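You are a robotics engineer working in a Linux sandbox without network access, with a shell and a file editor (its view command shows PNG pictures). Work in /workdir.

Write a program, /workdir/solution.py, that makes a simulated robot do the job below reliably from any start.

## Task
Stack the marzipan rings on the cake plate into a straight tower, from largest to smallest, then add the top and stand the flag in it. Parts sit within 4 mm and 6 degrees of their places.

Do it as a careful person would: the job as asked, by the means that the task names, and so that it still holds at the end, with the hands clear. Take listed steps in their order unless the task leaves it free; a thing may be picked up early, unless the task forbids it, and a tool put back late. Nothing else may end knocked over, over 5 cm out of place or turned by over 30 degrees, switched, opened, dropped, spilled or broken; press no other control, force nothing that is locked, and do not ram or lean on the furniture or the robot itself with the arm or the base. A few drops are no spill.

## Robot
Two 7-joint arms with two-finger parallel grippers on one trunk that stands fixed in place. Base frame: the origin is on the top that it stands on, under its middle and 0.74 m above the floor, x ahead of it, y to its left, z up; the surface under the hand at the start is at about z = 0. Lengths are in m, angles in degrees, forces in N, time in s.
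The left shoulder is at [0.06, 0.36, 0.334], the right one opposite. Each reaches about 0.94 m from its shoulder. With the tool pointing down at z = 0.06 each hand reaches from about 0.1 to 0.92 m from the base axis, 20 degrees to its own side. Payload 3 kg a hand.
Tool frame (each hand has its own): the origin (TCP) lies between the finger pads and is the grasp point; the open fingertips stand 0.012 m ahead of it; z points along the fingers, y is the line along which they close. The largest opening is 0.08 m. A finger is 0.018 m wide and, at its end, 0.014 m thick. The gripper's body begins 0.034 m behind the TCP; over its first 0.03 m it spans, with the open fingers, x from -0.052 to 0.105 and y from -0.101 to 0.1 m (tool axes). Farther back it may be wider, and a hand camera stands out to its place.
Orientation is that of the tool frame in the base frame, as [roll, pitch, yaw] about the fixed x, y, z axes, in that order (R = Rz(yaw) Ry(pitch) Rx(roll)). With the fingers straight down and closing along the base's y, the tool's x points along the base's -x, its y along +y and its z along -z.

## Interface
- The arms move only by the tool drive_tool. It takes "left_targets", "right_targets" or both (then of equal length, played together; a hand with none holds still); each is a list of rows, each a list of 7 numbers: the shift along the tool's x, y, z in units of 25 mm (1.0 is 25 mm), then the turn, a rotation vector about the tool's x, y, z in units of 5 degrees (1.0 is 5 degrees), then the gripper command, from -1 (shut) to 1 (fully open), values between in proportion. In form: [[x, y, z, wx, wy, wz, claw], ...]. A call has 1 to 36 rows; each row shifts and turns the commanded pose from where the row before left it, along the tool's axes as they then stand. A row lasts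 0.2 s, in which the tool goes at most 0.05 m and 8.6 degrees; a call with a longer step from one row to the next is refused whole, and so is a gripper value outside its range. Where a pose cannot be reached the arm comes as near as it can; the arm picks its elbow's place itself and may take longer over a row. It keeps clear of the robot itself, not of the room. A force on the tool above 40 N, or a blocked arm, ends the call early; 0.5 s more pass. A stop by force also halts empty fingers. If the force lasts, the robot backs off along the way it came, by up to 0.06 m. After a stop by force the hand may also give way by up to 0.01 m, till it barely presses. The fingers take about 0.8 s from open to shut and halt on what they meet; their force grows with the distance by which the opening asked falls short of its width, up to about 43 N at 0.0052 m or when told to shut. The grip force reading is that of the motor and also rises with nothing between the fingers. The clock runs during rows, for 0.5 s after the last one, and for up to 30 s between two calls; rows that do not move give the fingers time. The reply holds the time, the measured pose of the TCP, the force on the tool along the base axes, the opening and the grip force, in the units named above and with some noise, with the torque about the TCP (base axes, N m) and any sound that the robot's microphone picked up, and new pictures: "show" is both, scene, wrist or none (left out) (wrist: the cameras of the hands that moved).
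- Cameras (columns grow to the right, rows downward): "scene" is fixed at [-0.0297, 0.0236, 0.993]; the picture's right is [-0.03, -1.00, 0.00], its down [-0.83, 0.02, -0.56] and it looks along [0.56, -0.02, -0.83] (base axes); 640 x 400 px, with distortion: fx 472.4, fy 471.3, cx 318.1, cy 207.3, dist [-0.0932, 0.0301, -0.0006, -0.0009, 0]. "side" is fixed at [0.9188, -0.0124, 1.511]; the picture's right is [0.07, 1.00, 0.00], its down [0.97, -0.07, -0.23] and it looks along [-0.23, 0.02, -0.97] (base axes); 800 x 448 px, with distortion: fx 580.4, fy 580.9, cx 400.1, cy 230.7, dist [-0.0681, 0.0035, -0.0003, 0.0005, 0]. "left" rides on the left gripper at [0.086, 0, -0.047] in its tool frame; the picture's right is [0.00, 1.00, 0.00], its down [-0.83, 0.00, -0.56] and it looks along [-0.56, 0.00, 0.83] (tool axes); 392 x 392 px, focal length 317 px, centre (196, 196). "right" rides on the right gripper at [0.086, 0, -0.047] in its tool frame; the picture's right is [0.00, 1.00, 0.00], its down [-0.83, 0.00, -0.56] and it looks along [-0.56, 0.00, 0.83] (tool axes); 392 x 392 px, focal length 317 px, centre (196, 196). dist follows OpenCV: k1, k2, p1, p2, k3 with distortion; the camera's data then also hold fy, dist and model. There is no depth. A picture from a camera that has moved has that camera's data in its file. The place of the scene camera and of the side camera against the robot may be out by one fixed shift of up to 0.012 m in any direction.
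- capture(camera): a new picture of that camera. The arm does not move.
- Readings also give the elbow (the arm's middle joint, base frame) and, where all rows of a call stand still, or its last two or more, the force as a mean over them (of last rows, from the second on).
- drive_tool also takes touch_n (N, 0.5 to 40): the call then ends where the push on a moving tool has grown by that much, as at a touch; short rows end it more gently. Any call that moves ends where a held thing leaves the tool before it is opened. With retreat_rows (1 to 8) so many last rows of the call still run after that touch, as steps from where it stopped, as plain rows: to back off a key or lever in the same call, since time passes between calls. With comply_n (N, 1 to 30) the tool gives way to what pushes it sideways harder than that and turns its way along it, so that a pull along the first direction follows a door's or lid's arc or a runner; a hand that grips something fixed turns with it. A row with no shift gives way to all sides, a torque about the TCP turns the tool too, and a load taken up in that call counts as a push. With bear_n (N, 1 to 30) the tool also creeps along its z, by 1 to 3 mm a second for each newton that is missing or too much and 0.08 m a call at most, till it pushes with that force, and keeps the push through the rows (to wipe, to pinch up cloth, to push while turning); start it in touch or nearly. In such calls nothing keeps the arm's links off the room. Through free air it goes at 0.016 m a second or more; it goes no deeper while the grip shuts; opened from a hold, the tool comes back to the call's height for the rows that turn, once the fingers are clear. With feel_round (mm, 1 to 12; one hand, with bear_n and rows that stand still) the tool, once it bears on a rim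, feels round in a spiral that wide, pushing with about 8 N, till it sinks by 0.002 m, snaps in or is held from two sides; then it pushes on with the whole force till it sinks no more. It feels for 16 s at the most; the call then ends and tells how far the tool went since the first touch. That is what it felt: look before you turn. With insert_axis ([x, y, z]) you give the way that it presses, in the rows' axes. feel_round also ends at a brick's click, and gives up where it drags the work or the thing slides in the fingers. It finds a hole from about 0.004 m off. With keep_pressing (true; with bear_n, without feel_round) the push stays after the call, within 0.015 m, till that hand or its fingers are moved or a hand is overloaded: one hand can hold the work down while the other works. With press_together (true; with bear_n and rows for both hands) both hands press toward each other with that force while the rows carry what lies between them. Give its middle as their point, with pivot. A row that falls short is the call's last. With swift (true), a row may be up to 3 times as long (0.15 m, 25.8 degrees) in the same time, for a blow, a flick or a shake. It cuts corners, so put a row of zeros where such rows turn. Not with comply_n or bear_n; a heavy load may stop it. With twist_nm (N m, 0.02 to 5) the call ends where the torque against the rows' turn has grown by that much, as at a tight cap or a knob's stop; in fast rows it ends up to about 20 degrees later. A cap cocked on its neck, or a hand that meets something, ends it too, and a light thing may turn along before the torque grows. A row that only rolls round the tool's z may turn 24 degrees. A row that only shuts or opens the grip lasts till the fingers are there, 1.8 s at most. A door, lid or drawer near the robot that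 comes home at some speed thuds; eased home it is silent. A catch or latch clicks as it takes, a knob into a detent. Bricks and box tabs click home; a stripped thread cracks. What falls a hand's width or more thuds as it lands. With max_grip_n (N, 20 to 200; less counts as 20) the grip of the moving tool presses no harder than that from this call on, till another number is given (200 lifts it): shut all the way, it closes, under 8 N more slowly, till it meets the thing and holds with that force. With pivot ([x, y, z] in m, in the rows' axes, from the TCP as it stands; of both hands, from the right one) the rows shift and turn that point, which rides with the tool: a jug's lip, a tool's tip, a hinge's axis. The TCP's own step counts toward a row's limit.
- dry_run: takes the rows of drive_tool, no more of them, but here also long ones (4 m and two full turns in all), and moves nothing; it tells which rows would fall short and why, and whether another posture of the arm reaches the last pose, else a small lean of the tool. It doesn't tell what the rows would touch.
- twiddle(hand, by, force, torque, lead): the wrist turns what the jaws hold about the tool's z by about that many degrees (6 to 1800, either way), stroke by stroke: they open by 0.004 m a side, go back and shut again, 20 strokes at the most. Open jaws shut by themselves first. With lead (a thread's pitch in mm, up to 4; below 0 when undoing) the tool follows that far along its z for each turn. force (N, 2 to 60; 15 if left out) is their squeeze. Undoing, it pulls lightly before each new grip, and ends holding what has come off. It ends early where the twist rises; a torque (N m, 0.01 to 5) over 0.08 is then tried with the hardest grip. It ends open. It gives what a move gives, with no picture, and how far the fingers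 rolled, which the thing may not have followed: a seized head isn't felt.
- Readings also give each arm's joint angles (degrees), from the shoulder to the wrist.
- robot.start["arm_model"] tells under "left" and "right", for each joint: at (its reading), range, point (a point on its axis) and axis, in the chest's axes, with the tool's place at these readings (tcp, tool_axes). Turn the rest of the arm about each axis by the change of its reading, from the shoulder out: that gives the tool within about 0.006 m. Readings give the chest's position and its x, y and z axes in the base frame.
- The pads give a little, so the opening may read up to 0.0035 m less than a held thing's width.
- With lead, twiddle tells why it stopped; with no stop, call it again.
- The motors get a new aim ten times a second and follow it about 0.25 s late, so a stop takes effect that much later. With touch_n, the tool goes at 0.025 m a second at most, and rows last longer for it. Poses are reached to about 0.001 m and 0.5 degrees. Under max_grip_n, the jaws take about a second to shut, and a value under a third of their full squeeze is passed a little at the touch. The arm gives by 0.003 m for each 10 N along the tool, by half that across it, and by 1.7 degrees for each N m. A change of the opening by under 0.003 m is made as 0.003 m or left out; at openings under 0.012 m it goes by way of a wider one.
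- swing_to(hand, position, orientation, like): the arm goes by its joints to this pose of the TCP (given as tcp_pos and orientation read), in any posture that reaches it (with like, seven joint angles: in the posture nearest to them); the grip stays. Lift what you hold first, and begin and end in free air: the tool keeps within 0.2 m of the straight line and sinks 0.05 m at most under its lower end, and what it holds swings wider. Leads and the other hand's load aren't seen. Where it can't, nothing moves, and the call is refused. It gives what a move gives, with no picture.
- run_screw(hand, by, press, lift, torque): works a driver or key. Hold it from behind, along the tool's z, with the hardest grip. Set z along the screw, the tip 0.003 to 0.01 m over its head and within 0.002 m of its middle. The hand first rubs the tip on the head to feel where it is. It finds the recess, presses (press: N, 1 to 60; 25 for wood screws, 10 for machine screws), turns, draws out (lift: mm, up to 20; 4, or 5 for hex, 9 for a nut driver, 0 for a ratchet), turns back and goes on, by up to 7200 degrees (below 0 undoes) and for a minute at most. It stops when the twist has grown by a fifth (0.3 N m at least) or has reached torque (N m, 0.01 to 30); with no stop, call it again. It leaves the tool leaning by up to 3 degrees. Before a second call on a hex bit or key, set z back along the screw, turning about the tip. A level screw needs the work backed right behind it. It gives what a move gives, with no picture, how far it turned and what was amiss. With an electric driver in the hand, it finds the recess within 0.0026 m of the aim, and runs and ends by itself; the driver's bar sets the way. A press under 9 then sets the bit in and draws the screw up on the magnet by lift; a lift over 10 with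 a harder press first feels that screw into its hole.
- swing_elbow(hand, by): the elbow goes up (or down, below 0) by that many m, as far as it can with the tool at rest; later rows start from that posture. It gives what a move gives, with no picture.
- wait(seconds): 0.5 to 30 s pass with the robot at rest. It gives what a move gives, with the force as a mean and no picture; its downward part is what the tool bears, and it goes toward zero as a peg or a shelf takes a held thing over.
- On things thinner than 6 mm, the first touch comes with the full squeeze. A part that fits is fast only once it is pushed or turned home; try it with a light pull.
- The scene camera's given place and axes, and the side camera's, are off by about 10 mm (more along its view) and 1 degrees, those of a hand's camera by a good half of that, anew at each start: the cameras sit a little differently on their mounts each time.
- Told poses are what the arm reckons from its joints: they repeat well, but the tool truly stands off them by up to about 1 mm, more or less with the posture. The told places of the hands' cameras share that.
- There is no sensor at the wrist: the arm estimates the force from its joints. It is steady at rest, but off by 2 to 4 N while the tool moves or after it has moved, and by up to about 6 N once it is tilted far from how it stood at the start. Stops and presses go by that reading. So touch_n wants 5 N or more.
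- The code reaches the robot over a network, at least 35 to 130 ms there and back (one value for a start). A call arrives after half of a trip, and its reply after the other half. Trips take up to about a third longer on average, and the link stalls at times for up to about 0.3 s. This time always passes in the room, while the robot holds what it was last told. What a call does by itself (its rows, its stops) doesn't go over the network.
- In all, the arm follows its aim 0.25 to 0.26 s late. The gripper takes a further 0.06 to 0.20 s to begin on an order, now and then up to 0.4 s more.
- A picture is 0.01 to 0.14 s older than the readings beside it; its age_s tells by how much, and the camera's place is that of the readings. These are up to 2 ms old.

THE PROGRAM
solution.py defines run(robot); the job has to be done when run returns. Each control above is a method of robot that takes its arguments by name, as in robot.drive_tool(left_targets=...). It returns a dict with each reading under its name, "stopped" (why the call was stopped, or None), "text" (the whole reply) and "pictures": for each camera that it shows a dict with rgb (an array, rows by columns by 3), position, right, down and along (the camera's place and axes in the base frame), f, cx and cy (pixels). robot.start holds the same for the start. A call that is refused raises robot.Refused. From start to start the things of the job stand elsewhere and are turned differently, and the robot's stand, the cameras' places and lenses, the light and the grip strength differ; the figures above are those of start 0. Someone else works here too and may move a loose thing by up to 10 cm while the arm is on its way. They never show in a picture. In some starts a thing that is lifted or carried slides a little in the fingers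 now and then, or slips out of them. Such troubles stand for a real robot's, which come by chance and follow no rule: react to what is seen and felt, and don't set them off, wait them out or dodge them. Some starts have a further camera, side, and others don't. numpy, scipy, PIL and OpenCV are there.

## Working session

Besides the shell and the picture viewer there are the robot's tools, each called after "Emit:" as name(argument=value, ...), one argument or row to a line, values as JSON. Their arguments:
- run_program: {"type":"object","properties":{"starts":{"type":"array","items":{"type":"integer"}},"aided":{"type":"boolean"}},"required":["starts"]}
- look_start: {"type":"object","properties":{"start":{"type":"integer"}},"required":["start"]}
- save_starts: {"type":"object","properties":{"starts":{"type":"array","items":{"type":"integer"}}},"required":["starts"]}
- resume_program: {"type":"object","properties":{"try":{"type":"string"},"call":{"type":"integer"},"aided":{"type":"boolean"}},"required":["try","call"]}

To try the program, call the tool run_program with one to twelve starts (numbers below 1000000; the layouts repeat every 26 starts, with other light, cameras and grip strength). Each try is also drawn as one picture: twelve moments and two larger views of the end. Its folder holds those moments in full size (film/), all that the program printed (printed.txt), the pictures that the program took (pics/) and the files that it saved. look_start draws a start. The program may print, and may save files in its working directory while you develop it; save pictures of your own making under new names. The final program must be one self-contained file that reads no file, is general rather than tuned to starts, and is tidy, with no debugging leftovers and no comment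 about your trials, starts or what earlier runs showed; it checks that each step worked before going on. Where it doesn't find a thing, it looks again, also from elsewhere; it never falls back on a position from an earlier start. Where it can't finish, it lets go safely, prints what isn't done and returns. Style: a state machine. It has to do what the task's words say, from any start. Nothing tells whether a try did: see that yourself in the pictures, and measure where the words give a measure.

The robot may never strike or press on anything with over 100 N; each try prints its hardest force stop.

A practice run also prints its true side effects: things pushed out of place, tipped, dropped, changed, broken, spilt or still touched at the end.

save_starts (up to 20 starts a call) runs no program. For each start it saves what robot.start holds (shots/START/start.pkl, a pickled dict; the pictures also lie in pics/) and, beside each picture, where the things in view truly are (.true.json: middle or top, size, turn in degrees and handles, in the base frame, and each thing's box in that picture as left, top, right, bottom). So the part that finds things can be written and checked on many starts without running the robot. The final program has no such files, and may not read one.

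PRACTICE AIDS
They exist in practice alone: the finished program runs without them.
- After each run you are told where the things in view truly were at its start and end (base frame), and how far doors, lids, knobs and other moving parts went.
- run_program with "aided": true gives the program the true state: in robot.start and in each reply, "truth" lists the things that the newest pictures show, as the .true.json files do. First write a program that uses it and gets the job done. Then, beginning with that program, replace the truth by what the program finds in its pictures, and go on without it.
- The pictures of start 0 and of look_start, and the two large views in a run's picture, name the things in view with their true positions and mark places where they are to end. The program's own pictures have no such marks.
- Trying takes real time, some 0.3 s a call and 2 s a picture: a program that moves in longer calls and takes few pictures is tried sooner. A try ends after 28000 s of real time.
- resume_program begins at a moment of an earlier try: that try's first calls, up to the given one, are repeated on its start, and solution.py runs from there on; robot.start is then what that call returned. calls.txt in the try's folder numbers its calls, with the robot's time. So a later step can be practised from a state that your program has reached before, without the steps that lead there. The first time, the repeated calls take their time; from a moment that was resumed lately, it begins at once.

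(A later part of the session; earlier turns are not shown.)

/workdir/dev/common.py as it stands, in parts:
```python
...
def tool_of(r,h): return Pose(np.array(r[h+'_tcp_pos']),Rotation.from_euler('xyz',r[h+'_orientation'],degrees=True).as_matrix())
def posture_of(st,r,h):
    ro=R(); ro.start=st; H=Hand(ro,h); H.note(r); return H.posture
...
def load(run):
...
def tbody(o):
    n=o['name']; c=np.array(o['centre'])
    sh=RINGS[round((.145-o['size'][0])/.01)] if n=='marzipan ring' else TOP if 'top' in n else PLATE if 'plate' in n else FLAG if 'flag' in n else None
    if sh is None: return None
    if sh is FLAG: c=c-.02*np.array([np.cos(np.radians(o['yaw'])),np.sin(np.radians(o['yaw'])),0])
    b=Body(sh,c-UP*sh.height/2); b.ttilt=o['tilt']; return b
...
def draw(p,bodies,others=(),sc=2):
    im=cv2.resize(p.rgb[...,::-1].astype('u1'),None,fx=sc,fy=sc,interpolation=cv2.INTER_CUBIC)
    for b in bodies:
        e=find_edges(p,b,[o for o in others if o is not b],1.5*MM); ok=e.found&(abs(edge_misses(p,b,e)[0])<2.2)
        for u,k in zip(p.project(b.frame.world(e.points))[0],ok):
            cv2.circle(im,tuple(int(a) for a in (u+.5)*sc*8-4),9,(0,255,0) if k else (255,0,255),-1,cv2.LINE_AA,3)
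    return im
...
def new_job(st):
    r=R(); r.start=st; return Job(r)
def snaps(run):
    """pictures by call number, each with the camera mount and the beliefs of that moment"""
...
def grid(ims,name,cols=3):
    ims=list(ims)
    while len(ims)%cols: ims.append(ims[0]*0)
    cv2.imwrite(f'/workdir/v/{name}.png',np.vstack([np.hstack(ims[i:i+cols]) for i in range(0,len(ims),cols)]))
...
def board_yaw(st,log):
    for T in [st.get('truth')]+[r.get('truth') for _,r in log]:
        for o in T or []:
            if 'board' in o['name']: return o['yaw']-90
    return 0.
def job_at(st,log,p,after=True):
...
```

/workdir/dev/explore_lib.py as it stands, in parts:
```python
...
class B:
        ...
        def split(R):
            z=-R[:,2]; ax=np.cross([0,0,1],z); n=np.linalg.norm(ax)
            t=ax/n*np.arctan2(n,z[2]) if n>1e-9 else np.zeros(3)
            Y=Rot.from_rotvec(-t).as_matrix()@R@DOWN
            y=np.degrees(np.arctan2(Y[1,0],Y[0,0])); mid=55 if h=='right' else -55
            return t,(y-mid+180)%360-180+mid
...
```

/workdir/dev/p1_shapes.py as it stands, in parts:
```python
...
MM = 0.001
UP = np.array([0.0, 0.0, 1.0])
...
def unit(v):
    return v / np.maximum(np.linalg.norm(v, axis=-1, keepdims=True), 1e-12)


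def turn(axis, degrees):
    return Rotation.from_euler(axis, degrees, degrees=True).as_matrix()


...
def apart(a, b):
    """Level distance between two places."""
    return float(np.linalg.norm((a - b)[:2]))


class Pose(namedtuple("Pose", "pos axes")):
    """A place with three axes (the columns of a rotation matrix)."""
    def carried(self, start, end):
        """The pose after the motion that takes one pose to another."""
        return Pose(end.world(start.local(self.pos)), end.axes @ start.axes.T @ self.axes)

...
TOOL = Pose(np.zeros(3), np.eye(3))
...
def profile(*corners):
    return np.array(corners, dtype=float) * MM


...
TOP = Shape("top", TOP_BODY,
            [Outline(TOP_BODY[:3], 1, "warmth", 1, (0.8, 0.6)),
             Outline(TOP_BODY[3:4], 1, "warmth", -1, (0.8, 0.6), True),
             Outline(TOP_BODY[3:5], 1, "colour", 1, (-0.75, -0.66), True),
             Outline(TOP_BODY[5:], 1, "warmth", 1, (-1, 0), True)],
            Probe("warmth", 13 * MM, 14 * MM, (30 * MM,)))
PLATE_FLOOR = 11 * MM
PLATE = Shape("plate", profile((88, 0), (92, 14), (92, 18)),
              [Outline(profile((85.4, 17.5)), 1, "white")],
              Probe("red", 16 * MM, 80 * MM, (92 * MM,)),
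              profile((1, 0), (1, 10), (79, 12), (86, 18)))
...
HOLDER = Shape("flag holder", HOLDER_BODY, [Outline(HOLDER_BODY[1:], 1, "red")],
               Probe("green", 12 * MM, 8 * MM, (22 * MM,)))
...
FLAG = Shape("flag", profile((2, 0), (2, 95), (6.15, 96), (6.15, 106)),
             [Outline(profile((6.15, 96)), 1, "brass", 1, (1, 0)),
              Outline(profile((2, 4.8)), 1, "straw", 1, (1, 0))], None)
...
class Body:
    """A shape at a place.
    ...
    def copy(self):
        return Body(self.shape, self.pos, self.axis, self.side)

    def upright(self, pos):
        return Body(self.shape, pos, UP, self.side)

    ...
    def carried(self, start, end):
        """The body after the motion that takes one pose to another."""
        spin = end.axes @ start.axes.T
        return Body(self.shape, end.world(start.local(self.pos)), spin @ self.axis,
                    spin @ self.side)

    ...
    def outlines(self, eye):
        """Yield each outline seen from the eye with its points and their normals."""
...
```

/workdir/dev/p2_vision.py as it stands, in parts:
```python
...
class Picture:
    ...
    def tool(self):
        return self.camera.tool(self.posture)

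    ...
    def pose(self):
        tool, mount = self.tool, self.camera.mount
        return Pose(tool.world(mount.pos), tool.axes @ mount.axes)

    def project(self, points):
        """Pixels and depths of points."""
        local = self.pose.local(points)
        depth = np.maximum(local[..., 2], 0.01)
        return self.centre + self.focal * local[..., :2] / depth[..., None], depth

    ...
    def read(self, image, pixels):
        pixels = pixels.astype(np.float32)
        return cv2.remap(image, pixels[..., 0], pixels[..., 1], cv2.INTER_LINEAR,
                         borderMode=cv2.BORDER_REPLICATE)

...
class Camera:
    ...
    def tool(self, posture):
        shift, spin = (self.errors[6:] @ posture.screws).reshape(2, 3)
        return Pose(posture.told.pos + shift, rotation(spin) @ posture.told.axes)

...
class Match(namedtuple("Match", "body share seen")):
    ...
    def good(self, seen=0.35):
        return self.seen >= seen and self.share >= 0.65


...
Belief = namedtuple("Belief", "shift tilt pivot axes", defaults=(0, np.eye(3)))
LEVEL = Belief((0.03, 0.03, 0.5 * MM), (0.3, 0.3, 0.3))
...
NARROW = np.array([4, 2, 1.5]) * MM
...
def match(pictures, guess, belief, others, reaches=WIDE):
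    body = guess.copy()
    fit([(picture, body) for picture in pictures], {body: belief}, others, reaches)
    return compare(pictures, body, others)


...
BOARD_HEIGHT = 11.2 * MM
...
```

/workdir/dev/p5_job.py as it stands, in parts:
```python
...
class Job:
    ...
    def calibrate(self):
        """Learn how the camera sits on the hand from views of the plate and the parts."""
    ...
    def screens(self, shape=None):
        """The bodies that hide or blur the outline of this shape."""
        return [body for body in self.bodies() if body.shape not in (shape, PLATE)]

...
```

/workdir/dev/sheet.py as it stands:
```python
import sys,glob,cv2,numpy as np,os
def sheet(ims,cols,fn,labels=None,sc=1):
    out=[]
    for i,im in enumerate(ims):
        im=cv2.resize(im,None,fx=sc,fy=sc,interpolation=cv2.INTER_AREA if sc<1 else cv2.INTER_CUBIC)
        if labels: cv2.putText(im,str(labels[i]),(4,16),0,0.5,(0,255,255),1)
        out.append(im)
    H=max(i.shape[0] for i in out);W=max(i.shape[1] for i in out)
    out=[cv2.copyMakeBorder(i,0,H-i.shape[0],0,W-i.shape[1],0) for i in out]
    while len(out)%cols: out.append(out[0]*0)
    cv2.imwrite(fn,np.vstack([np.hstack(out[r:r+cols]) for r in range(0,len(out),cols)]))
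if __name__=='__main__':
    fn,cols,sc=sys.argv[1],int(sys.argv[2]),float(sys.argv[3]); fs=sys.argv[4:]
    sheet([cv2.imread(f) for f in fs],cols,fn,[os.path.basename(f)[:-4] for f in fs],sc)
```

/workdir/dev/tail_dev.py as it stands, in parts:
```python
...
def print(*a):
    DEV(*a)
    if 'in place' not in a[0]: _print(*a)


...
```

```bash
cd /workdir; cat > /tmp/pl2.py <<'EOF'
import pickle,numpy as np
np.set_printoptions(precision=2,suppress=True,linewidth=200)
D,E=pickle.load(open('/tmp/pl.pkl','rb'))
k=E[:,0].astype(int); lv=np.array([d[2] for d in D])[k]; kind=np.array([d[1] for d in D])[k]
ok=abs(E[:,2])<2.5
edges=[-1,-.7,-.5,-.35,-.2,-.05,.1,.3,.6]
print('slope bins',edges)
for name,m in [('calib',kind=='calibrate')]+[(f'{kk} {a}-{b}',(kind==kk)&(lv>=a)&(lv<=b)) for kk in('carry','verify') for a,b in((0,3),(4,7),(8,11))]+[('survey',(kind=='survey')&(lv>9))]:
    o=[]
    for a,b in zip(edges,edges[1:]):
        s=m&ok&(E[:,1]>a)&(E[:,1]<=b)
        o.append(f'{np.median(E[s,2]):5.2f}({s.sum():5d})' if s.sum()>100 else ' '*12)
    print(f'{name:12s}',*o,f'depth {np.median(E[m,3]):.2f} row {np.median(E[m,6]):.0f}')
EOF
python3 /tmp/pl2.py
```

```text
slope bins [-1, -0.7, -0.5, -0.35, -0.2, -0.05, 0.1, 0.3, 0.6]
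calib        -0.30( 2055) -0.11( 1594) -0.07( 1160) -0.04( 1065)  0.02( 1116)  0.07( 1255)  0.10( 2319)  0.09( 2756) depth 0.36 row 228
carry 0-3                  0.07(  326) -0.02(  334)  0.01(  383)  0.04(  493)  0.01(  828) -0.16(  666)              depth 0.16 row 160
carry 4-7                  0.03(  481)  0.04(  981)  0.06( 1104)  0.12( 1135)  0.13(  986)                           depth 0.21 row 87
carry 8-11                             -0.13( 1451) -0.00( 1715)  0.16( 1794)  0.34(  305)                           depth 0.27 row 80
verify 0-3    0.08(  710)  0.07(  804)  0.08(  615)  0.03(  654)  0.02(  730)  0.01( 1019)  0.03( 1164)              depth 0.21 row 144
verify 4-7                -0.16(  537)  0.01( 1085)  0.04( 1064)  0.12( 1195)  0.11( 1853)  0.19( 1053)              depth 0.26 row 97
verify 8-11                            -0.31( 2148) -0.09( 2151)  0.13( 2249)  0.32( 3748)  0.54( 1177)              depth 0.34 row 84
survey       -0.52(  289) -0.37(  590) -0.16(  426) -0.01(  417)  0.07(  409)  0.18(  430)  0.41(  673)  0.61( 1743) depth 0.31 row 111
```

```bash
cat /tmp/acc.py | head -40; ls -t /tmp/*.py | head -30 | tr '\n' ' '; cd /workdir; python3 - <<'EOF'
import json
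print(json.load(open('/workdir/shots/1/pics/000_left.json')))
d=json.load(open('/workdir/shots/1/pics/000_scene.true.json')); d=d if isinstance(d,list) else d.get('things',d)
print([o for o in d if 'plate' in o['name'] or 'board' in o['name']])
EOF
```

```text
import sys; sys.path.insert(0,'/workdir/dev')
exec(open('/workdir/dev/common.py').read())
A=[]
for run in sys.argv[1:]:
    st,log=pickle.load(open(f'/workdir/runs/{run}/log.pkl','rb'))
    print(run)
    T={}
    for k,(tag,r) in enumerate(log):
        T.update({b.shape.name:b for b in tbodies(r.get('truth') or []).values()})
        if tag.startswith('set_down/put/let_go') and not log[k-1][0].startswith('set_down/put/let_go'):
            nm=tag.split(' ',1)[1]
            h=[h for h in('left','right') if log[k-1][1][h+'_grasp_force']>1]
            if not h: continue
            h=h[0]; pr=log[k-1][1]; tool=tool_of(pr,h); snap=pr['snap']
            pl=[a for n,a,b in snap['bodies'] if n=='plate'][0]
            est=tool.world(snap['load'][1])
            j=k
            while j<len(log)-1 and log[j][0].endswith(nm): j+=1
            T2=dict(T); T2.update({b.shape.name:b for b in tbodies(log[j-1][1].get('truth') or []).values()})
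            ver=[a for n,a,b in log[j][1]['snap']['bodies'] if n==nm]; pl2=[a for n,a,b in log[j][1]['snap']['bodies'] if n=='plate'][0]
            tt=lambda v:(v*[1,1,0]@tool.axes)[:2]*1000
            if not ver: continue
            row=np.r_[tt(T2[nm].pos-T2['plate'].pos),tt(est-pl),tt(ver[0]-pl2),tt(pl-T2['plate'].pos),tt(ver[0]-T2[nm].pos)]
            print(f'{nm:12s} {h[0]} true off {row[:2]} est at release {row[2:4]} verify {row[4:6]} plate err {row[6:8]} part err {row[8:]} z {ver[0][2]*1000:.1f}')
            A.append((nm,row))
for nm in [s.name for s in ORDER]:
    R=np.array([r for n,r in A if n==nm])
    if len(R): print(nm,R.mean(0),'rms',np.sqrt((R[:,:2]**2).sum(1).mean()).round(2))
/tmp/pl2.py /tmp/pl.py /tmp/top.py /tmp/unused.py /tmp/t3.py /tmp/t2.py /tmp/tumall.py /tmp/tum.py /tmp/t1.py /tmp/regrip.py /tmp/pr.py /tmp/ice.py /tmp/routes.py /tmp/fin.py /tmp/sv2.py /tmp/d64b.py /tmp/d64.py /tmp/cal5.py /tmp/cal4.py /tmp/cal3.py /tmp/cal2.py /tmp/cal.py /tmp/miss.py /tmp/nf.py /tmp/flank2.py /tmp/sv.py /tmp/fp2.py /tmp/fp.py /tmp/e1.py /tmp/flank.py {'position': [0.5207, 0.2781, 0.3467], 'right': [-0.0024, 1.0, 0.0008], 'down': [0.8269, 0.0016, 0.5623], 'along': [0.5623, 0.0019, -0.8269], 'f': 317.0, 'cx': 196.0, 'cy': 196.0, 'age_s': 0.094}
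[{'name': 'blue-rimmed cake plate', 'centre': [0.515, -0.005, 0.02], 'size': [0.184, 0.184, 0.018], 'yaw': 91.0, 'tilt': 0, 'foot_top_z': [0.011, 0.029], 'box': [255, 166, 329, 216]}, {'name': 'cake board', 'centre': [0.56, -0.004, 0.013], 'size': [0.86, 0.34, 0.025], 'yaw': 91.0, 'tilt': 0, 'foot_top_z': [0.0, 0.025], 'box': [120, 107, 450, 368]}]
```

```bash
cd /workdir; cat > /tmp/cal6.py <<'EOF'
exec(open('/workdir/dev/common.py').read())
import glob
VAR={'base':{}, 'z-1':{'dz':-1}, 'f+.3':{'f':1.003}, 'r+.3':{'dr':.3}, 'cy+1':{'cy':1}}
res={k:[] for k in VAR}
runs=sorted(sum((glob.glob(f'/workdir/runs/{r}*') for r in sys.argv[2:]),[]))
for d in runs:
    run=os.path.basename(d)
    if not os.path.exists(d+'/dev.txt') or 'complete' not in open(d+'/dev.txt').read(): continue
    P=snaps(run); st,log=pickle.load(open(f'{d}/log.pkl','rb'))
    T={}
    for tag,r in log:
        for o in r.get('truth') or []:
            b=tbody(o)
            if b: T[b.shape]=b
    cal=[n for n in P if P[n].tag.startswith('calibrate')]
    if len(cal)!=10: continue
    ev=[n for n,p in P.items() if p.tag.split('/')[0] in('carry','verify','survey') and p.tag.endswith((' top',' flag'))]
    lo=[n for n,p in P.items() if p.tag.split('/')[0] in('carry','verify') and p.tag.endswith(('135 mm ring','125 mm ring'))]
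    for name,v in VAR.items():
        PLATE.outlines[0].profile[0]=[(85.4+v.get('dr',0))*MM,(17.5+v.get('dz',0))*MM]
        job=new_job(st); b=P[cal[0]].before
        job.plate,job.holder=b[PLATE].copy(),b[HOLDER].copy(); job.board=Pose(job.holder.pos,turn('z',board_yaw(st,log))); job.loose={FLAG:b[FLAG].copy()}; job.plate_found=True
        cams={h.name:h.camera for h in job.hands}
        for p in P.values(): p.camera=cams[p.hand]; p.focal=317*v.get('f',1); p.centre=np.array([195.5,195.5+v.get('cy',0)])
        it=iter(cal); job.look=lambda *a,**k:P[next(it)]
        try: job.calibrate(); job.calibrate()
        except Setback as e: print(run,name,e); continue
        for n in ev+lo:
            p=P[n]; j=job_at(st,log,p,after=False)
            if apart(j.plate.pos,T[PLATE].pos)>.005: continue
            others=j.screens()+([p.load.carried(TOOL,p.tool)] if p.load else [])
            f=match([p],j.plate,Belief((3*MM,3*MM,.1*MM),LEVEL.tilt),others)
            if not f.good(.2): continue
            u=unit((p.pose.pos-f.body.pos)*[1,1,0]); e=(f.body.pos-T[PLATE].pos)*1000
            res[name].append((run,p.tag.split('/')[0]+('L' if n in lo else ''),e@u,e@np.cross(UP,u)))
pickle.dump(res,open(sys.argv[1],'wb'))
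EOF
cat > /tmp/cal6r.py <<'EOF'
import pickle,sys,numpy as np
np.set_printoptions(precision=2,suppress=True,linewidth=200)
R=[pickle.load(open(f,'rb')) for f in sys.argv[1:]]
for name in R[0]:
    r=sum((x[name] for x in R),[]); o=''
    for k in('carryL','verifyL','carry','verify','survey'):
        a=np.array([x[2:] for x in r if x[1]==k]); o+=f' {k} {a.mean(0)}±{a.std(0)}'
    print(f'{name:6s}',o)
EOF
(OMP_NUM_THREADS=1 python3 /tmp/cal6.py /tmp/a.pkl 026 025 & OMP_NUM_THREADS=1 python3 /tmp/cal6.py /tmp/b.pkl 027; wait); python3 /tmp/cal6r.py /tmp/a.pkl /tmp/b.pkl
```

```text
Still running in the background as job /tmp/bash_jobs.1000/b03f4a4c3a42 (pid 11669).
```

```bash
cat /tmp/bash_jobs.1000/b03f4a4c3a42/stdout /tmp/bash_jobs.1000/b03f4a4c3a42/stderr | tail -12
```

```text
base    carryL [-0.01 -0.16]±[0.47 0.46] verifyL [ 0.14 -0.17]±[0.5  0.52] carry [ 0.47 -0.43]±[0.49 0.68] verify [ 0.6 -0.2]±[0.54 0.65] survey [0.72 0.13]±[0.65 0.55]
z-1     carryL [-0.02 -0.19]±[0.46 0.5 ] verifyL [ 0.13 -0.18]±[0.5  0.53] carry [ 0.33 -0.47]±[0.5  0.72] verify [ 0.45 -0.26]±[0.57 0.69] survey [0.41 0.1 ]±[0.66 0.55]
f+.3    carryL [ 0.17 -0.15]±[0.49 0.49] verifyL [ 0.25 -0.19]±[0.5  0.55] carry [ 0.42 -0.44]±[0.53 0.65] verify [ 0.35 -0.16]±[0.56 0.63] survey [0.53 0.14]±[0.68 0.56]
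r+.3    carryL [-0.12 -0.08]±[0.49 0.48] verifyL [-0.01 -0.19]±[0.49 0.54] carry [ 0.53 -0.42]±[0.5 0.7] verify [ 0.55 -0.15]±[0.54 0.68] survey [0.58 0.17]±[0.65 0.58]
cy+1    carryL [-0.09 -0.24]±[0.47 0.47] verifyL [ 0.08 -0.19]±[0.5  0.52] carry [ 0.42 -0.45]±[0.49 0.68] verify [ 0.6  -0.23]±[0.57 0.66] survey [0.8  0.11]±[0.66 0.57]
```

```bash
cd /workdir; cat > /tmp/top2.py <<'EOF'
exec(open('/workdir/dev/common.py').read())
import glob
A=[]
for d in sorted(sum((glob.glob(f'/workdir/runs/{r}*') for r in sys.argv[1:]),[])):
    run=os.path.basename(d)
    if not os.path.exists(d+'/dev.txt') or 'complete' not in open(d+'/dev.txt').read(): continue
    P=snaps(run); st,log=pickle.load(open(f'{d}/log.pkl','rb'))
    T={}
    for tag,r in log:
        for o in r.get('truth') or []:
            b=tbody(o)
            if b: T[b.shape]=b
    v=[n for n in P if P[n].tag.startswith('verify') and P[n].tag.endswith(' flag')][-2:]
    true=(T[TOP].pos-T[PLATE].pos)[:2]*1000; row=[]
    for n in v:
        p=P[n]; j=job_at(st,log,p)
        pl=match([p],j.plate,Belief((3*MM,3*MM,.1*MM),LEVEL.tilt),j.screens())
        tp=match([p],j.tower[10].upright(np.r_[j.tower[10].pos[:2],BOARD_HEIGHT+PLATE_FLOOR+.17]),LEVEL,j.screens(TOP),NARROW)
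        e=(tp.body.pos-pl.body.pos)[:2]*1000-true; u=unit((p.pose.pos-pl.body.pos)[:2])
        row+=[*e,e@u,e@[-u[1],u[0]]]; o=u
    print(run,p.hand[0],np.array(row),o); A.append(row)
A=np.array(A); print('x y toward lateral | x y toward lateral'); print(A.mean(0)); print(A.std(0))
EOF
python3 /tmp/top2.py 025 026 027
```

```text
025_start60 r [-0.39 -0.74  0.8  -0.24 -0.18 -0.55  0.03 -0.58] [ 0.93 -0.37]
025_start61 r [ 0.56 -0.55  0.45  0.64  0.4  -0.34  0.5  -0.19] [ 0.94 -0.34]
026_start66 r [-0.35 -0.01  0.12 -0.33 -0.66 -0.18 -0.48 -0.49] [ 0.86 -0.5 ]
026_start67 l [-0.23 -0.2  -0.11  0.29 -0.46 -0.2  -0.5   0.05] [0.88 0.48]
026_start68 l [-0.49 -0.11  0.06  0.5  -0.03  0.11  0.02  0.11] [0.87 0.49]
026_start69 l [-0.46  0.35  0.49  0.32 -0.36  0.29 -0.17  0.43] [0.87 0.5 ]
026_start70 r [ 0.52 -0.99  0.89  0.67  0.48 -0.87  0.74 -0.67] [ 0.95 -0.32]
026_start71 l [-1.4  -1.07 -0.47  1.7  -1.18 -0.18 -1.11  0.44] [0.86 0.51]
026_start72 l [-0.27 -0.53 -0.4   0.44  0.34 -1.12 -0.26 -1.14] [0.86 0.5 ]
026_start76 l [ 0.62  0.03 -0.15 -0.6   0.56  0.11  0.55 -0.16] [0.89 0.46]
027_start64 l [-0.81 -0.25  0.18  0.83 -0.1  -0.26 -0.27 -0.05] [0.52 0.85]
027_start75 l [-0.56 -0.62 -0.41  0.73 -0.21 -0.55 -0.44 -0.39] [0.88 0.47]
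027_start77 r [ 0.05  0.28 -0.29 -0.   -0.02 -0.21  0.06 -0.2 ] [ 0.93 -0.36]
027_start78 r [ 0.1   0.43 -0.44  0.04  0.52  0.31  0.39  0.47] [ 0.94 -0.33]
027_start79 l [ 0.03  0.89  0.82 -0.34  0.77  0.29  0.81 -0.15] [0.86 0.52]
027_start80 r [-0.11 -0.1   0.12 -0.09 -0.21 -0.42 -0.04 -0.47] [ 0.93 -0.36]
027_start81 l [-0.52 -0.09  0.1   0.51  0.3  -0.21  0.15 -0.34] [0.86 0.52]
027_start82 l [-0.43 -0.05  0.1   0.42 -0.92  0.64 -0.5   1.01] [0.88 0.48]
x y toward lateral | x y toward lateral
[-0.23 -0.19  0.1   0.3  -0.05 -0.19 -0.03 -0.13]
[0.49 0.49 0.43 0.53 0.52 0.42 0.49 0.49]
```

```bash
cd /workdir; cat > /tmp/top3.py <<'EOF'
exec(open('/workdir/dev/common.py').read())
import glob
A=[]
for d in sorted(sum((glob.glob(f'/workdir/runs/{r}*') for r in sys.argv[1:]),[])):
    run=os.path.basename(d)
    if not os.path.exists(d+'/dev.txt') or 'complete' not in open(d+'/dev.txt').read(): continue
    P=snaps(run); st,log=pickle.load(open(f'{d}/log.pkl','rb'))
    T={}; H=[]
    for tag,r in log:
        for o in r.get('truth') or []:
            b=tbody(o)
            if b: T[b.shape]=b
        if TOP in T and T[TOP].pos[2]>.18 and T[TOP].pos[2]<.196:
            e=tuple(np.round((T[TOP].pos-T[PLATE].pos)[:2]*1000).astype(int).tolist())
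            if not H or H[-1][1]!=e: H.append((tag.split('/')[-1],e))
    def est(n):
        p=P[n]; j=job_at(st,log,p); 
        pl=match([p],j.plate,Belief((3*MM,3*MM,.1*MM),LEVEL.tilt),j.screens())
        tp=match([p],j.tower[10].upright(np.r_[j.tower[10].pos[:2],BOARD_HEIGHT+PLATE_FLOOR+.17]),LEVEL,j.screens(TOP),NARROW)
        return (tp.body.pos-pl.body.pos)[:2]*1000
    vt=[n for n in P if P[n].tag.startswith('verify') and P[n].tag.endswith(' top')][-1]
    vf=[n for n in P if P[n].tag.startswith('verify') and P[n].tag.endswith(' flag')][-2:]
    print(run,P[vt].hand[0],P[vf[0]].hand[0],est(vt),est(vf[0]),est(vf[1]),H)
EOF
python3 /tmp/top3.py 025 026 027
```

```text
025_start60 r r [-0.39 -1.79] [-0.39 -3.74] [-0.18 -3.55] [('shift_load top', (0, -2)), ('shift_load flag', (0, -3))]
025_start61 r r [ 0.01 -1.5 ] [-0.44 -1.55] [-0.6  -1.34] [('shift_load top', (0, -2)), ('let_go top', (0, -1)), ('shift_load flag', (-1, -1))]
026_start66 l r [ 0.82 -1.59] [ 0.65 -0.01] [ 0.34 -0.18] [('shift_load top', (1, -1)), ('shift_load flag', (1, 0))]
026_start67 l l [-0.24 -0.9 ] [-0.23 -1.2 ] [-0.46 -1.2 ] [('shift_load top', (0, 0)), ('shift_load flag', (0, -1))]
026_start68 r l [-0.01 -1.43] [-0.49 -2.11] [-0.03 -1.89] [('shift_load top', (-1, -2)), ('shift_load flag', (0, -2))]
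026_start69 l l [ 0.22 -0.87] [-0.46 -0.65] [-0.36 -0.71] [('shift_load top', (0, -1))]
026_start70 r r [-1.74 -0.7 ] [-1.48 -0.99] [-1.52 -0.87] [('shift_load top', (-2, 0))]
026_start71 r l [ 0.25 -1.85] [-1.4  -4.07] [-1.18 -3.18] [('shift_load top', (0, -2)), ('shift_load flag', (0, -3))]
026_start72 l l [-0.31 -1.13] [-0.27 -0.53] [ 0.34 -1.12] [('shift_load top', (0, -1)), ('shift_load flag', (0, 0))]
026_start76 l l [ 0.67 -1.15] [ 0.62 -0.97] [ 0.56 -0.89] [('shift_load top', (0, -2)), ('let_go top', (0, -1))]
027_start64 r l [ 0.76 -0.43] [ 0.19 -0.25] [ 0.9  -0.26] [('shift_load top', (1, -1)), ('let_go flag', (1, 0))]
027_start75 l l [ 0.55 -2.55] [ 0.44 -2.62] [ 0.79 -2.55] [('shift_load top', (0, -1)), ('shift_load top', (1, -2))]
027_start77 l r [ 0.06 -2.16] [ 0.05 -0.72] [-0.02 -1.21] [('shift_load top', (0, -1))]
027_start78 r r [-0.25 -1.9 ] [ 0.1  -2.57] [ 0.52 -2.69] [('shift_load top', (0, -2)), ('let_go flag', (0, -3))]
027_start79 r l [ 0.48 -1.37] [ 0.03 -0.11] [ 0.77 -0.71] [('shift_load top', (0, -1))]
027_start80 l r [ 0.13 -2.43] [-0.11 -2.1 ] [-0.21 -2.42] [('shift_load top', (0, -2))]
027_start81 l l [-0.52 -0.87] [-0.52 -0.09] [ 0.3  -0.21] [('shift_load top', (0, 0)), ('shift_load flag', (0, -1)), ('let_go flag', (0, 0))]
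027_start82 r l [ 0.8 -1.7] [ 0.57 -3.05] [ 0.08 -2.36] [('shift_load top', (1, -2)), ('shift_load flag', (1, -3))]
```

```bash
cd /workdir; cat > /tmp/fl.py <<'EOF'
exec(open('/workdir/dev/common.py').read())
ims=[]
for run in sys.argv[1:]:
    P=snaps(run); st,log=pickle.load(open(f'/workdir/runs/{run}/log.pkl','rb'))
    ns=[n for n in P if P[n].tag.endswith(' flag') and P[n].tag.startswith(('carry','set_down'))]
    L={r['snap']['n']:k for k,(t,r) in enumerate(log)}
    for n in ns:
        p=P[n]; j=job_at(st,log,p); l=log[L[n]+1][1]['snap']['load']; ld=Body(FLAG,l[1],l[2],j.board.axes[:,1]@p.tool.axes); fl=ld.carried(TOOL,p.tool)
        top=j.tower[10]; f=match([p],top,LEVEL,[*j.screens(TOP),fl],NARROW)
        tt=[tbody(o) for o in p.truth if 'top' in o['name']]
        print(run,n,p.tag[:8],'top refit',(f.body.pos-top.pos)@p.tool.axes*1000,round(f.share,2),round(f.seen,2),'z',round(top.pos[2]*1000,1),'true',tt and (tt[0].pos-top.pos)@p.tool.axes*1000,'load',ld.pos*1000,ld.axis*100)
    im=draw(p,[top,fl],[fl],5); c=(p.project(top.pos+UP*.03)[0]*5).astype(int)
    ims.append(im[c[1]-190:c[1]+190,c[0]-160:c[0]+160])
grid(ims,'fl',4)
EOF
python3 /tmp/fl.py 025_start60 026_start66 026_start71 027_start77; grep -h "shift_load flag" runs/025_start60/dev.txt runs/026_start66/dev.txt runs/026_start71/dev.txt runs/027_start77/dev.txt | sed 's/q=.*\] *held/held/' | cut -c1-260
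```

```text
025_start60 225 carry/tr top refit [ 0.03 -0.   -0.07] 0.88 0.67 z 192.1 true [-0.28 -0.03  0.8 ] load [  0.47  -0.42 102.53] [  -0.46    0.47 -100.  ]
025_start60 226 set_down top refit [-0.    0.04 -0.06] 0.84 0.62 z 192.1 true [-0.27 -0.03  0.8 ] load [  0.48  -0.43 102.51] [  -0.47    0.47 -100.  ]
026_start66 165 carry/tr top refit [ 0.04 -0.   -0.07] 0.83 0.72 z 192.1 true [-0.35 -0.4   0.85] load [ -0.27   0.52 101.65] [   0.25   -0.37 -100.  ]
026_start66 166 set_down top refit [-0.03 -0.12 -0.08] 0.84 0.65 z 192.1 true [-0.35 -0.4   0.85] load [ -0.12   0.52 101.49] [   0.09   -0.35 -100.  ]
026_start71 168 carry/tr top refit [ 0.03  0.01 -0.07] 0.88 0.69 z 192.1 true [ 0.19 -0.47  0.89] load [  0.81  -1.53 102.81] [ -0.76   0.75 -99.99]
026_start71 169 set_down top refit [ 0.41 -0.15 -0.05] 0.85 0.62 z 192.1 true [ 0.19 -0.48  0.89] load [  1.1   -1.56 102.68] [ -1.05   0.81 -99.99]
027_start77 163 carry/tr top refit [ 0.04 -0.   -0.09] 0.84 0.63 z 192.4 true [-0.21  0.04  1.12] load [  4.     0.11 105.27] [ -3.78   0.12 -99.93]
027_start77 164 set_down top refit [ 0.1   0.19 -0.09] 0.78 0.63 z 192.4 true [-0.17  0.04  1.12] load [  4.13   0.1  105.28] [ -3.91   0.14 -99.92]
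   [227] t=543.8 cpu=0.1 set_down/put/shift_load flag r 9 p=[0.4713, -0.0157, 0.2989] o=[179.7, 0.5, -100.3] F=[0.3, 0.8, 3.4] gap=0.0126 21.3 held true [-19.9   3.7  49.1] tilt 0 est [ 0.2 -0.2 49.5]
   [167] t=397.2 cpu=0.1 set_down/put/shift_load flag r 9 p=[0.5235, -0.0652, 0.2988] o=[-179.8, -0.2, -109.8] F=[0.0, -2.6, 0.7] gap=0.0123 18.5 held true [-19.9   7.8  48.7] tilt 0 est [-0.1  0.3 48.5]
   [170] t=406.8 cpu=0.1 set_down/put/shift_load flag l 9 p=[0.4729, 0.0107, 0.299] o=[179.5, 0.2, 109.9] F=[-0.7, 1.2, 1.7] gap=0.0125 18.7 held true [18.9  7.5 49. ] tilt 0 est [ 0.5 -1.1 49.7]
   [165] t=395.8 cpu=0.1 set_down/put/shift_load flag r 9 p=[0.4653, -0.0525, 0.3026] o=[-180.0, 2.1, -100.1] F=[0.5, -0.1, -1.4] gap=0.0124 15.2 held true [-18.2   3.9  53.3] tilt 1 est [ 2.1  0.2 52.3]
```

View /workdir/v/fl.png

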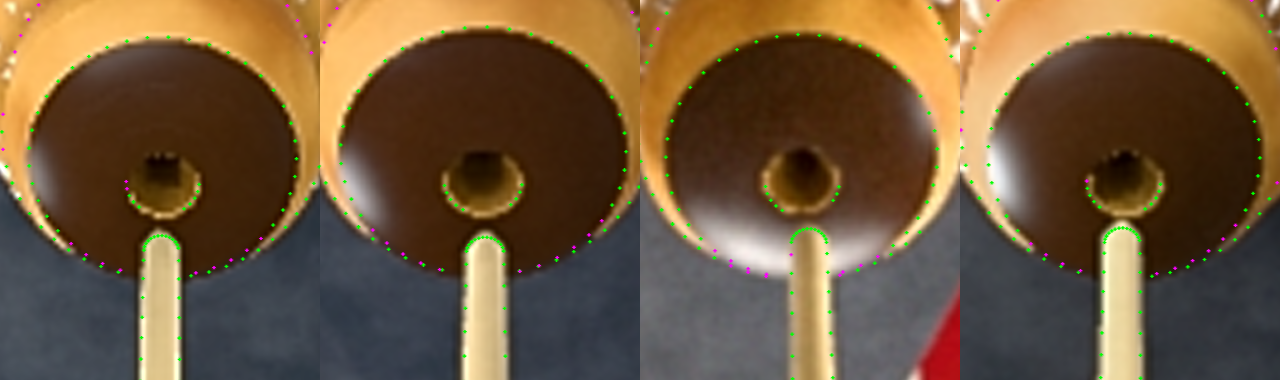

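```bash
cd /workdir; cat > /tmp/fl2.py <<'EOF'
exec(open('/workdir/dev/common.py').read())
import glob
A=[]
for d in sorted(sum((glob.glob(f'/workdir/runs/{r}*') for r in sys.argv[1:]),[])):
    run=os.path.basename(d)
    if not os.path.exists(d+'/dev.txt') or 'complete' not in open(d+'/dev.txt').read(): continue
    P=snaps(run); st,log=pickle.load(open(f'{d}/log.pkl','rb'))
    def est(n):
        p=P[n]; j=job_at(st,log,p); 
        pl=match([p],j.plate,Belief((3*MM,3*MM,.1*MM),LEVEL.tilt),j.screens())
        tp=match([p],j.tower[10].upright(np.r_[j.tower[10].pos[:2],BOARD_HEIGHT+PLATE_FLOOR+.17]),LEVEL,j.screens(TOP),NARROW)
        return (tp.body.pos-pl.body.pos)*1000*[1,1,0]
    vt=[n for n in P if P[n].tag.startswith('verify') and P[n].tag.endswith(' top')][-1]
    vf=[n for n in P if P[n].tag.startswith('verify') and P[n].tag.endswith(' flag')][-2:]
    moved=(est(vf[0])+est(vf[1]))/2-est(vt); h=P[vf[0]].hand
    o=''; row=[]
    ks=[k for k,(tag,r) in enumerate(log) if tag.endswith(' flag') and tag.startswith('set_down/put') and 'let_go' not in tag]
    for k in (ks[-2],ks[-1]):
        r=log[k][1]; sn=log[ks[-1]][1]['snap']; cam=P[vf[0]].camera; tool=cam.tool(posture_of(st,r,h))
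        fl=Body(FLAG,sn['load'][1],sn['load'][2]).carried(TOOL,tool); top=[a for n,a,b in sn['bodies'] if n=='top'][0]
        f=lambda v:((v-top)*[1,1,0]@tool.axes)[:2]*1000
        o+=f' foot {f(fl.pos)}'; row+=[*f(fl.pos)]
    m=(moved@tool.axes)[:2]
    print(run,h[0],len(ks),'moved',m,o,'mouth',f(fl.pos+.02*fl.axis),'lean',round(fl.tilt,1),'told',tool_of(log[ks[-1]][1],h).pos*1000-tool_of(log[ks[-2]][1],h).pos*1000); A.append([*m,*row])
A=np.array(A); print(A.mean(0),A.std(0)); print(np.corrcoef(A.T)[:2])
EOF
python3 /tmp/fl2.py 025 026 027
```

```text
025_start60 r 2 moved [ 1.81 -0.44]  foot [-0.26  0.07] foot [ 0.93 -0.52] mouth [ 1.01 -0.53] lean 0.2 told [  0.4  -1.1 -34.5]
025_start61 r 2 moved [0.04 0.53]  foot [-0.21  0.22] foot [-0.8   0.33] mouth [-0.75  0.32] lean 0.1 told [  0.    0.6 -34.2]
026_start66 r 2 moved [-1.29  0.81]  foot [0.38 0.4 ] foot [-0.69  0.5 ] mouth [-0.74  0.5 ] lean 0.1 told [  0.1   1.1 -33.3]
026_start67 l 2 moved [-0.25 -0.2 ]  foot [-0.39  0.06] foot [0.21 0.17] mouth [0.21 0.1 ] lean 0.2 told [ -0.1   0.6 -33.6]
026_start68 l 2 moved [-0.46 -0.43]  foot [ 0.93 -0.8 ] foot [0.05 0.54] mouth [-0.07  0.54] lean 0.3 told [  1.5  -0.2 -33.8]
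026_start69 l 2 moved [ 0.4  -0.52]  foot [-0.26 -0.14] foot [ 0.67 -0.65] mouth [ 0.74 -0.69] lean 0.2 told [ -0.8   0.7 -33.8]
026_start70 r 2 moved [ 0.18 -0.28]  foot [0.61 0.08] foot [-0.05 -0.21] mouth [-0.15 -0.26] lean 0.3 told [  0.4   0.6 -34.3]
026_start71 l 2 moved [-1.15 -2.06]  foot [0.77 0.2 ] foot [-0.25 -1.66] mouth [-0.39 -1.68] lean 0.4 told [ -1.4  -1.6 -34.6]
026_start72 l 2 moved [0.16 0.43]  foot [ 0.29 -0.4 ] foot [0.24 0.33] mouth [0.2  0.32] lean 0.1 told [  0.7   0.2 -33.3]
026_start76 l 2 moved [ 0.24 -0.  ]  foot [-0.08  0.24] foot [0.06 0.25] mouth [0.06 0.33] lean 0.2 told [ -0.1   0.3 -33.6]
027_start64 l 2 moved [ 0.26 -0.09]  foot [0.16 0.28] foot [0.09 0.18] mouth [0.1  0.24] lean 0.2 told [  0.1   0.  -34.3]
027_start75 l 2 moved [-0.06  0.05]  foot [0.64 0.13] foot [-0.19  0.22] mouth [-0.23  0.17] lean 0.2 told [  0.3  -0.9 -34. ]
027_start77 r 2 moved [-1.17  0.26]  foot [0.79 0.06] foot [-0.33  0.14] mouth [-0.4   0.16] lean 0.2 told [  0.1   1.1 -33.5]
027_start78 r 2 moved [ 0.62 -0.67]  foot [ 0.28 -0.33] foot [0.39 0.12] mouth [0.35 0.11] lean 0.1 told [ -0.3  -0.1 -34.2]
027_start79 l 2 moved [0.93 0.25]  foot [0.6 0. ] foot [-0.09  0.07] mouth [-0.17  0.01] lean 0.3 told [  0.3  -0.6 -33.8]
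027_start80 r 2 moved [-0.11  0.31]  foot [0.19 0.09] foot [ 0.36 -0.06] mouth [ 0.32 -0.19] lean 0.4 told [  0.1  -0.2 -33.4]
027_start81 l 2 moved [0.54 0.64]  foot [ 0.3 -0.5] foot [-0.52  0.12] mouth [-0.61  0.05] lean 0.3 told [  0.9  -0.7 -33.1]
027_start82 l 2 moved [-0.78 -0.79]  foot [0.73 0.2 ] foot [-0.59  0.28] mouth [-0.65  0.27] lean 0.2 told [  0.5  -1.2 -33.4]
[-0.   -0.12  0.3  -0.01 -0.03  0.01] [0.76 0.65 0.4  0.3  0.45 0.5 ]
[[ 1.    0.11 -0.5  -0.23  0.61 -0.04]
 [ 0.11  1.   -0.21 -0.   -0.26  0.74]]
```

```bash
cd /workdir; ls dev runs | head -80; wc -l dev/p*.py solution.py; cat dev/build.sh
```

```text
dev:
_e.py
build.sh
common.py
explore_005.py
explore_lib.py
extra_drop.py
extra_meet.py
extra_near.py
extra_one.py
extra_ring0.py
extra_towerdrop.py
p1_shapes.py
p2_vision.py
p3_motion.py
p4_grips.py
p5_job.py
plantest.py
profilefit.py
resume.py
shapefit.py
sheet.py
sub.py
tail_dev.py

runs:
003_start0
004_start0
005_start9
006_start9
007_start0
008_start1
008_start11
008_start12
008_start14
008_start15
008_start2
008_start20
008_start24
008_start3
008_start5
008_start6
008_start8
009_start0
009_start1
009_start6
009_start9
010_start0
010_start1
010_start2
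010_start9
011_start0
011_start1
011_start2
011_start9
012_start0
012_start13
012_start17
012_start2
012_start25
012_start3
012_start4
012_start8
013_start1
013_start25
013_start6
013_start9
014_start6
015_start6
016_start6
017_start6
018_start6
019_start0
019_start12
019_start24
019_start28
019_start29
019_start31
019_start33
019_start4
   287 dev/p1_shapes.py
   512 dev/p2_vision.py
   267 dev/p3_motion.py
   144 dev/p4_grips.py
   637 dev/p5_job.py
    34 dev/plantest.py
   110 dev/profilefit.py
  1847 solution.py
  3838 total
#!/bin/bash
cd /workdir
cat dev/p[0-9]_*.py > solution.py
[ "$1" = dev ] && cat dev/tail_dev.py >> solution.py
python3 -c "import ast;ast.parse(open('/workdir/solution.py').read())" && wc -l solution.py
```

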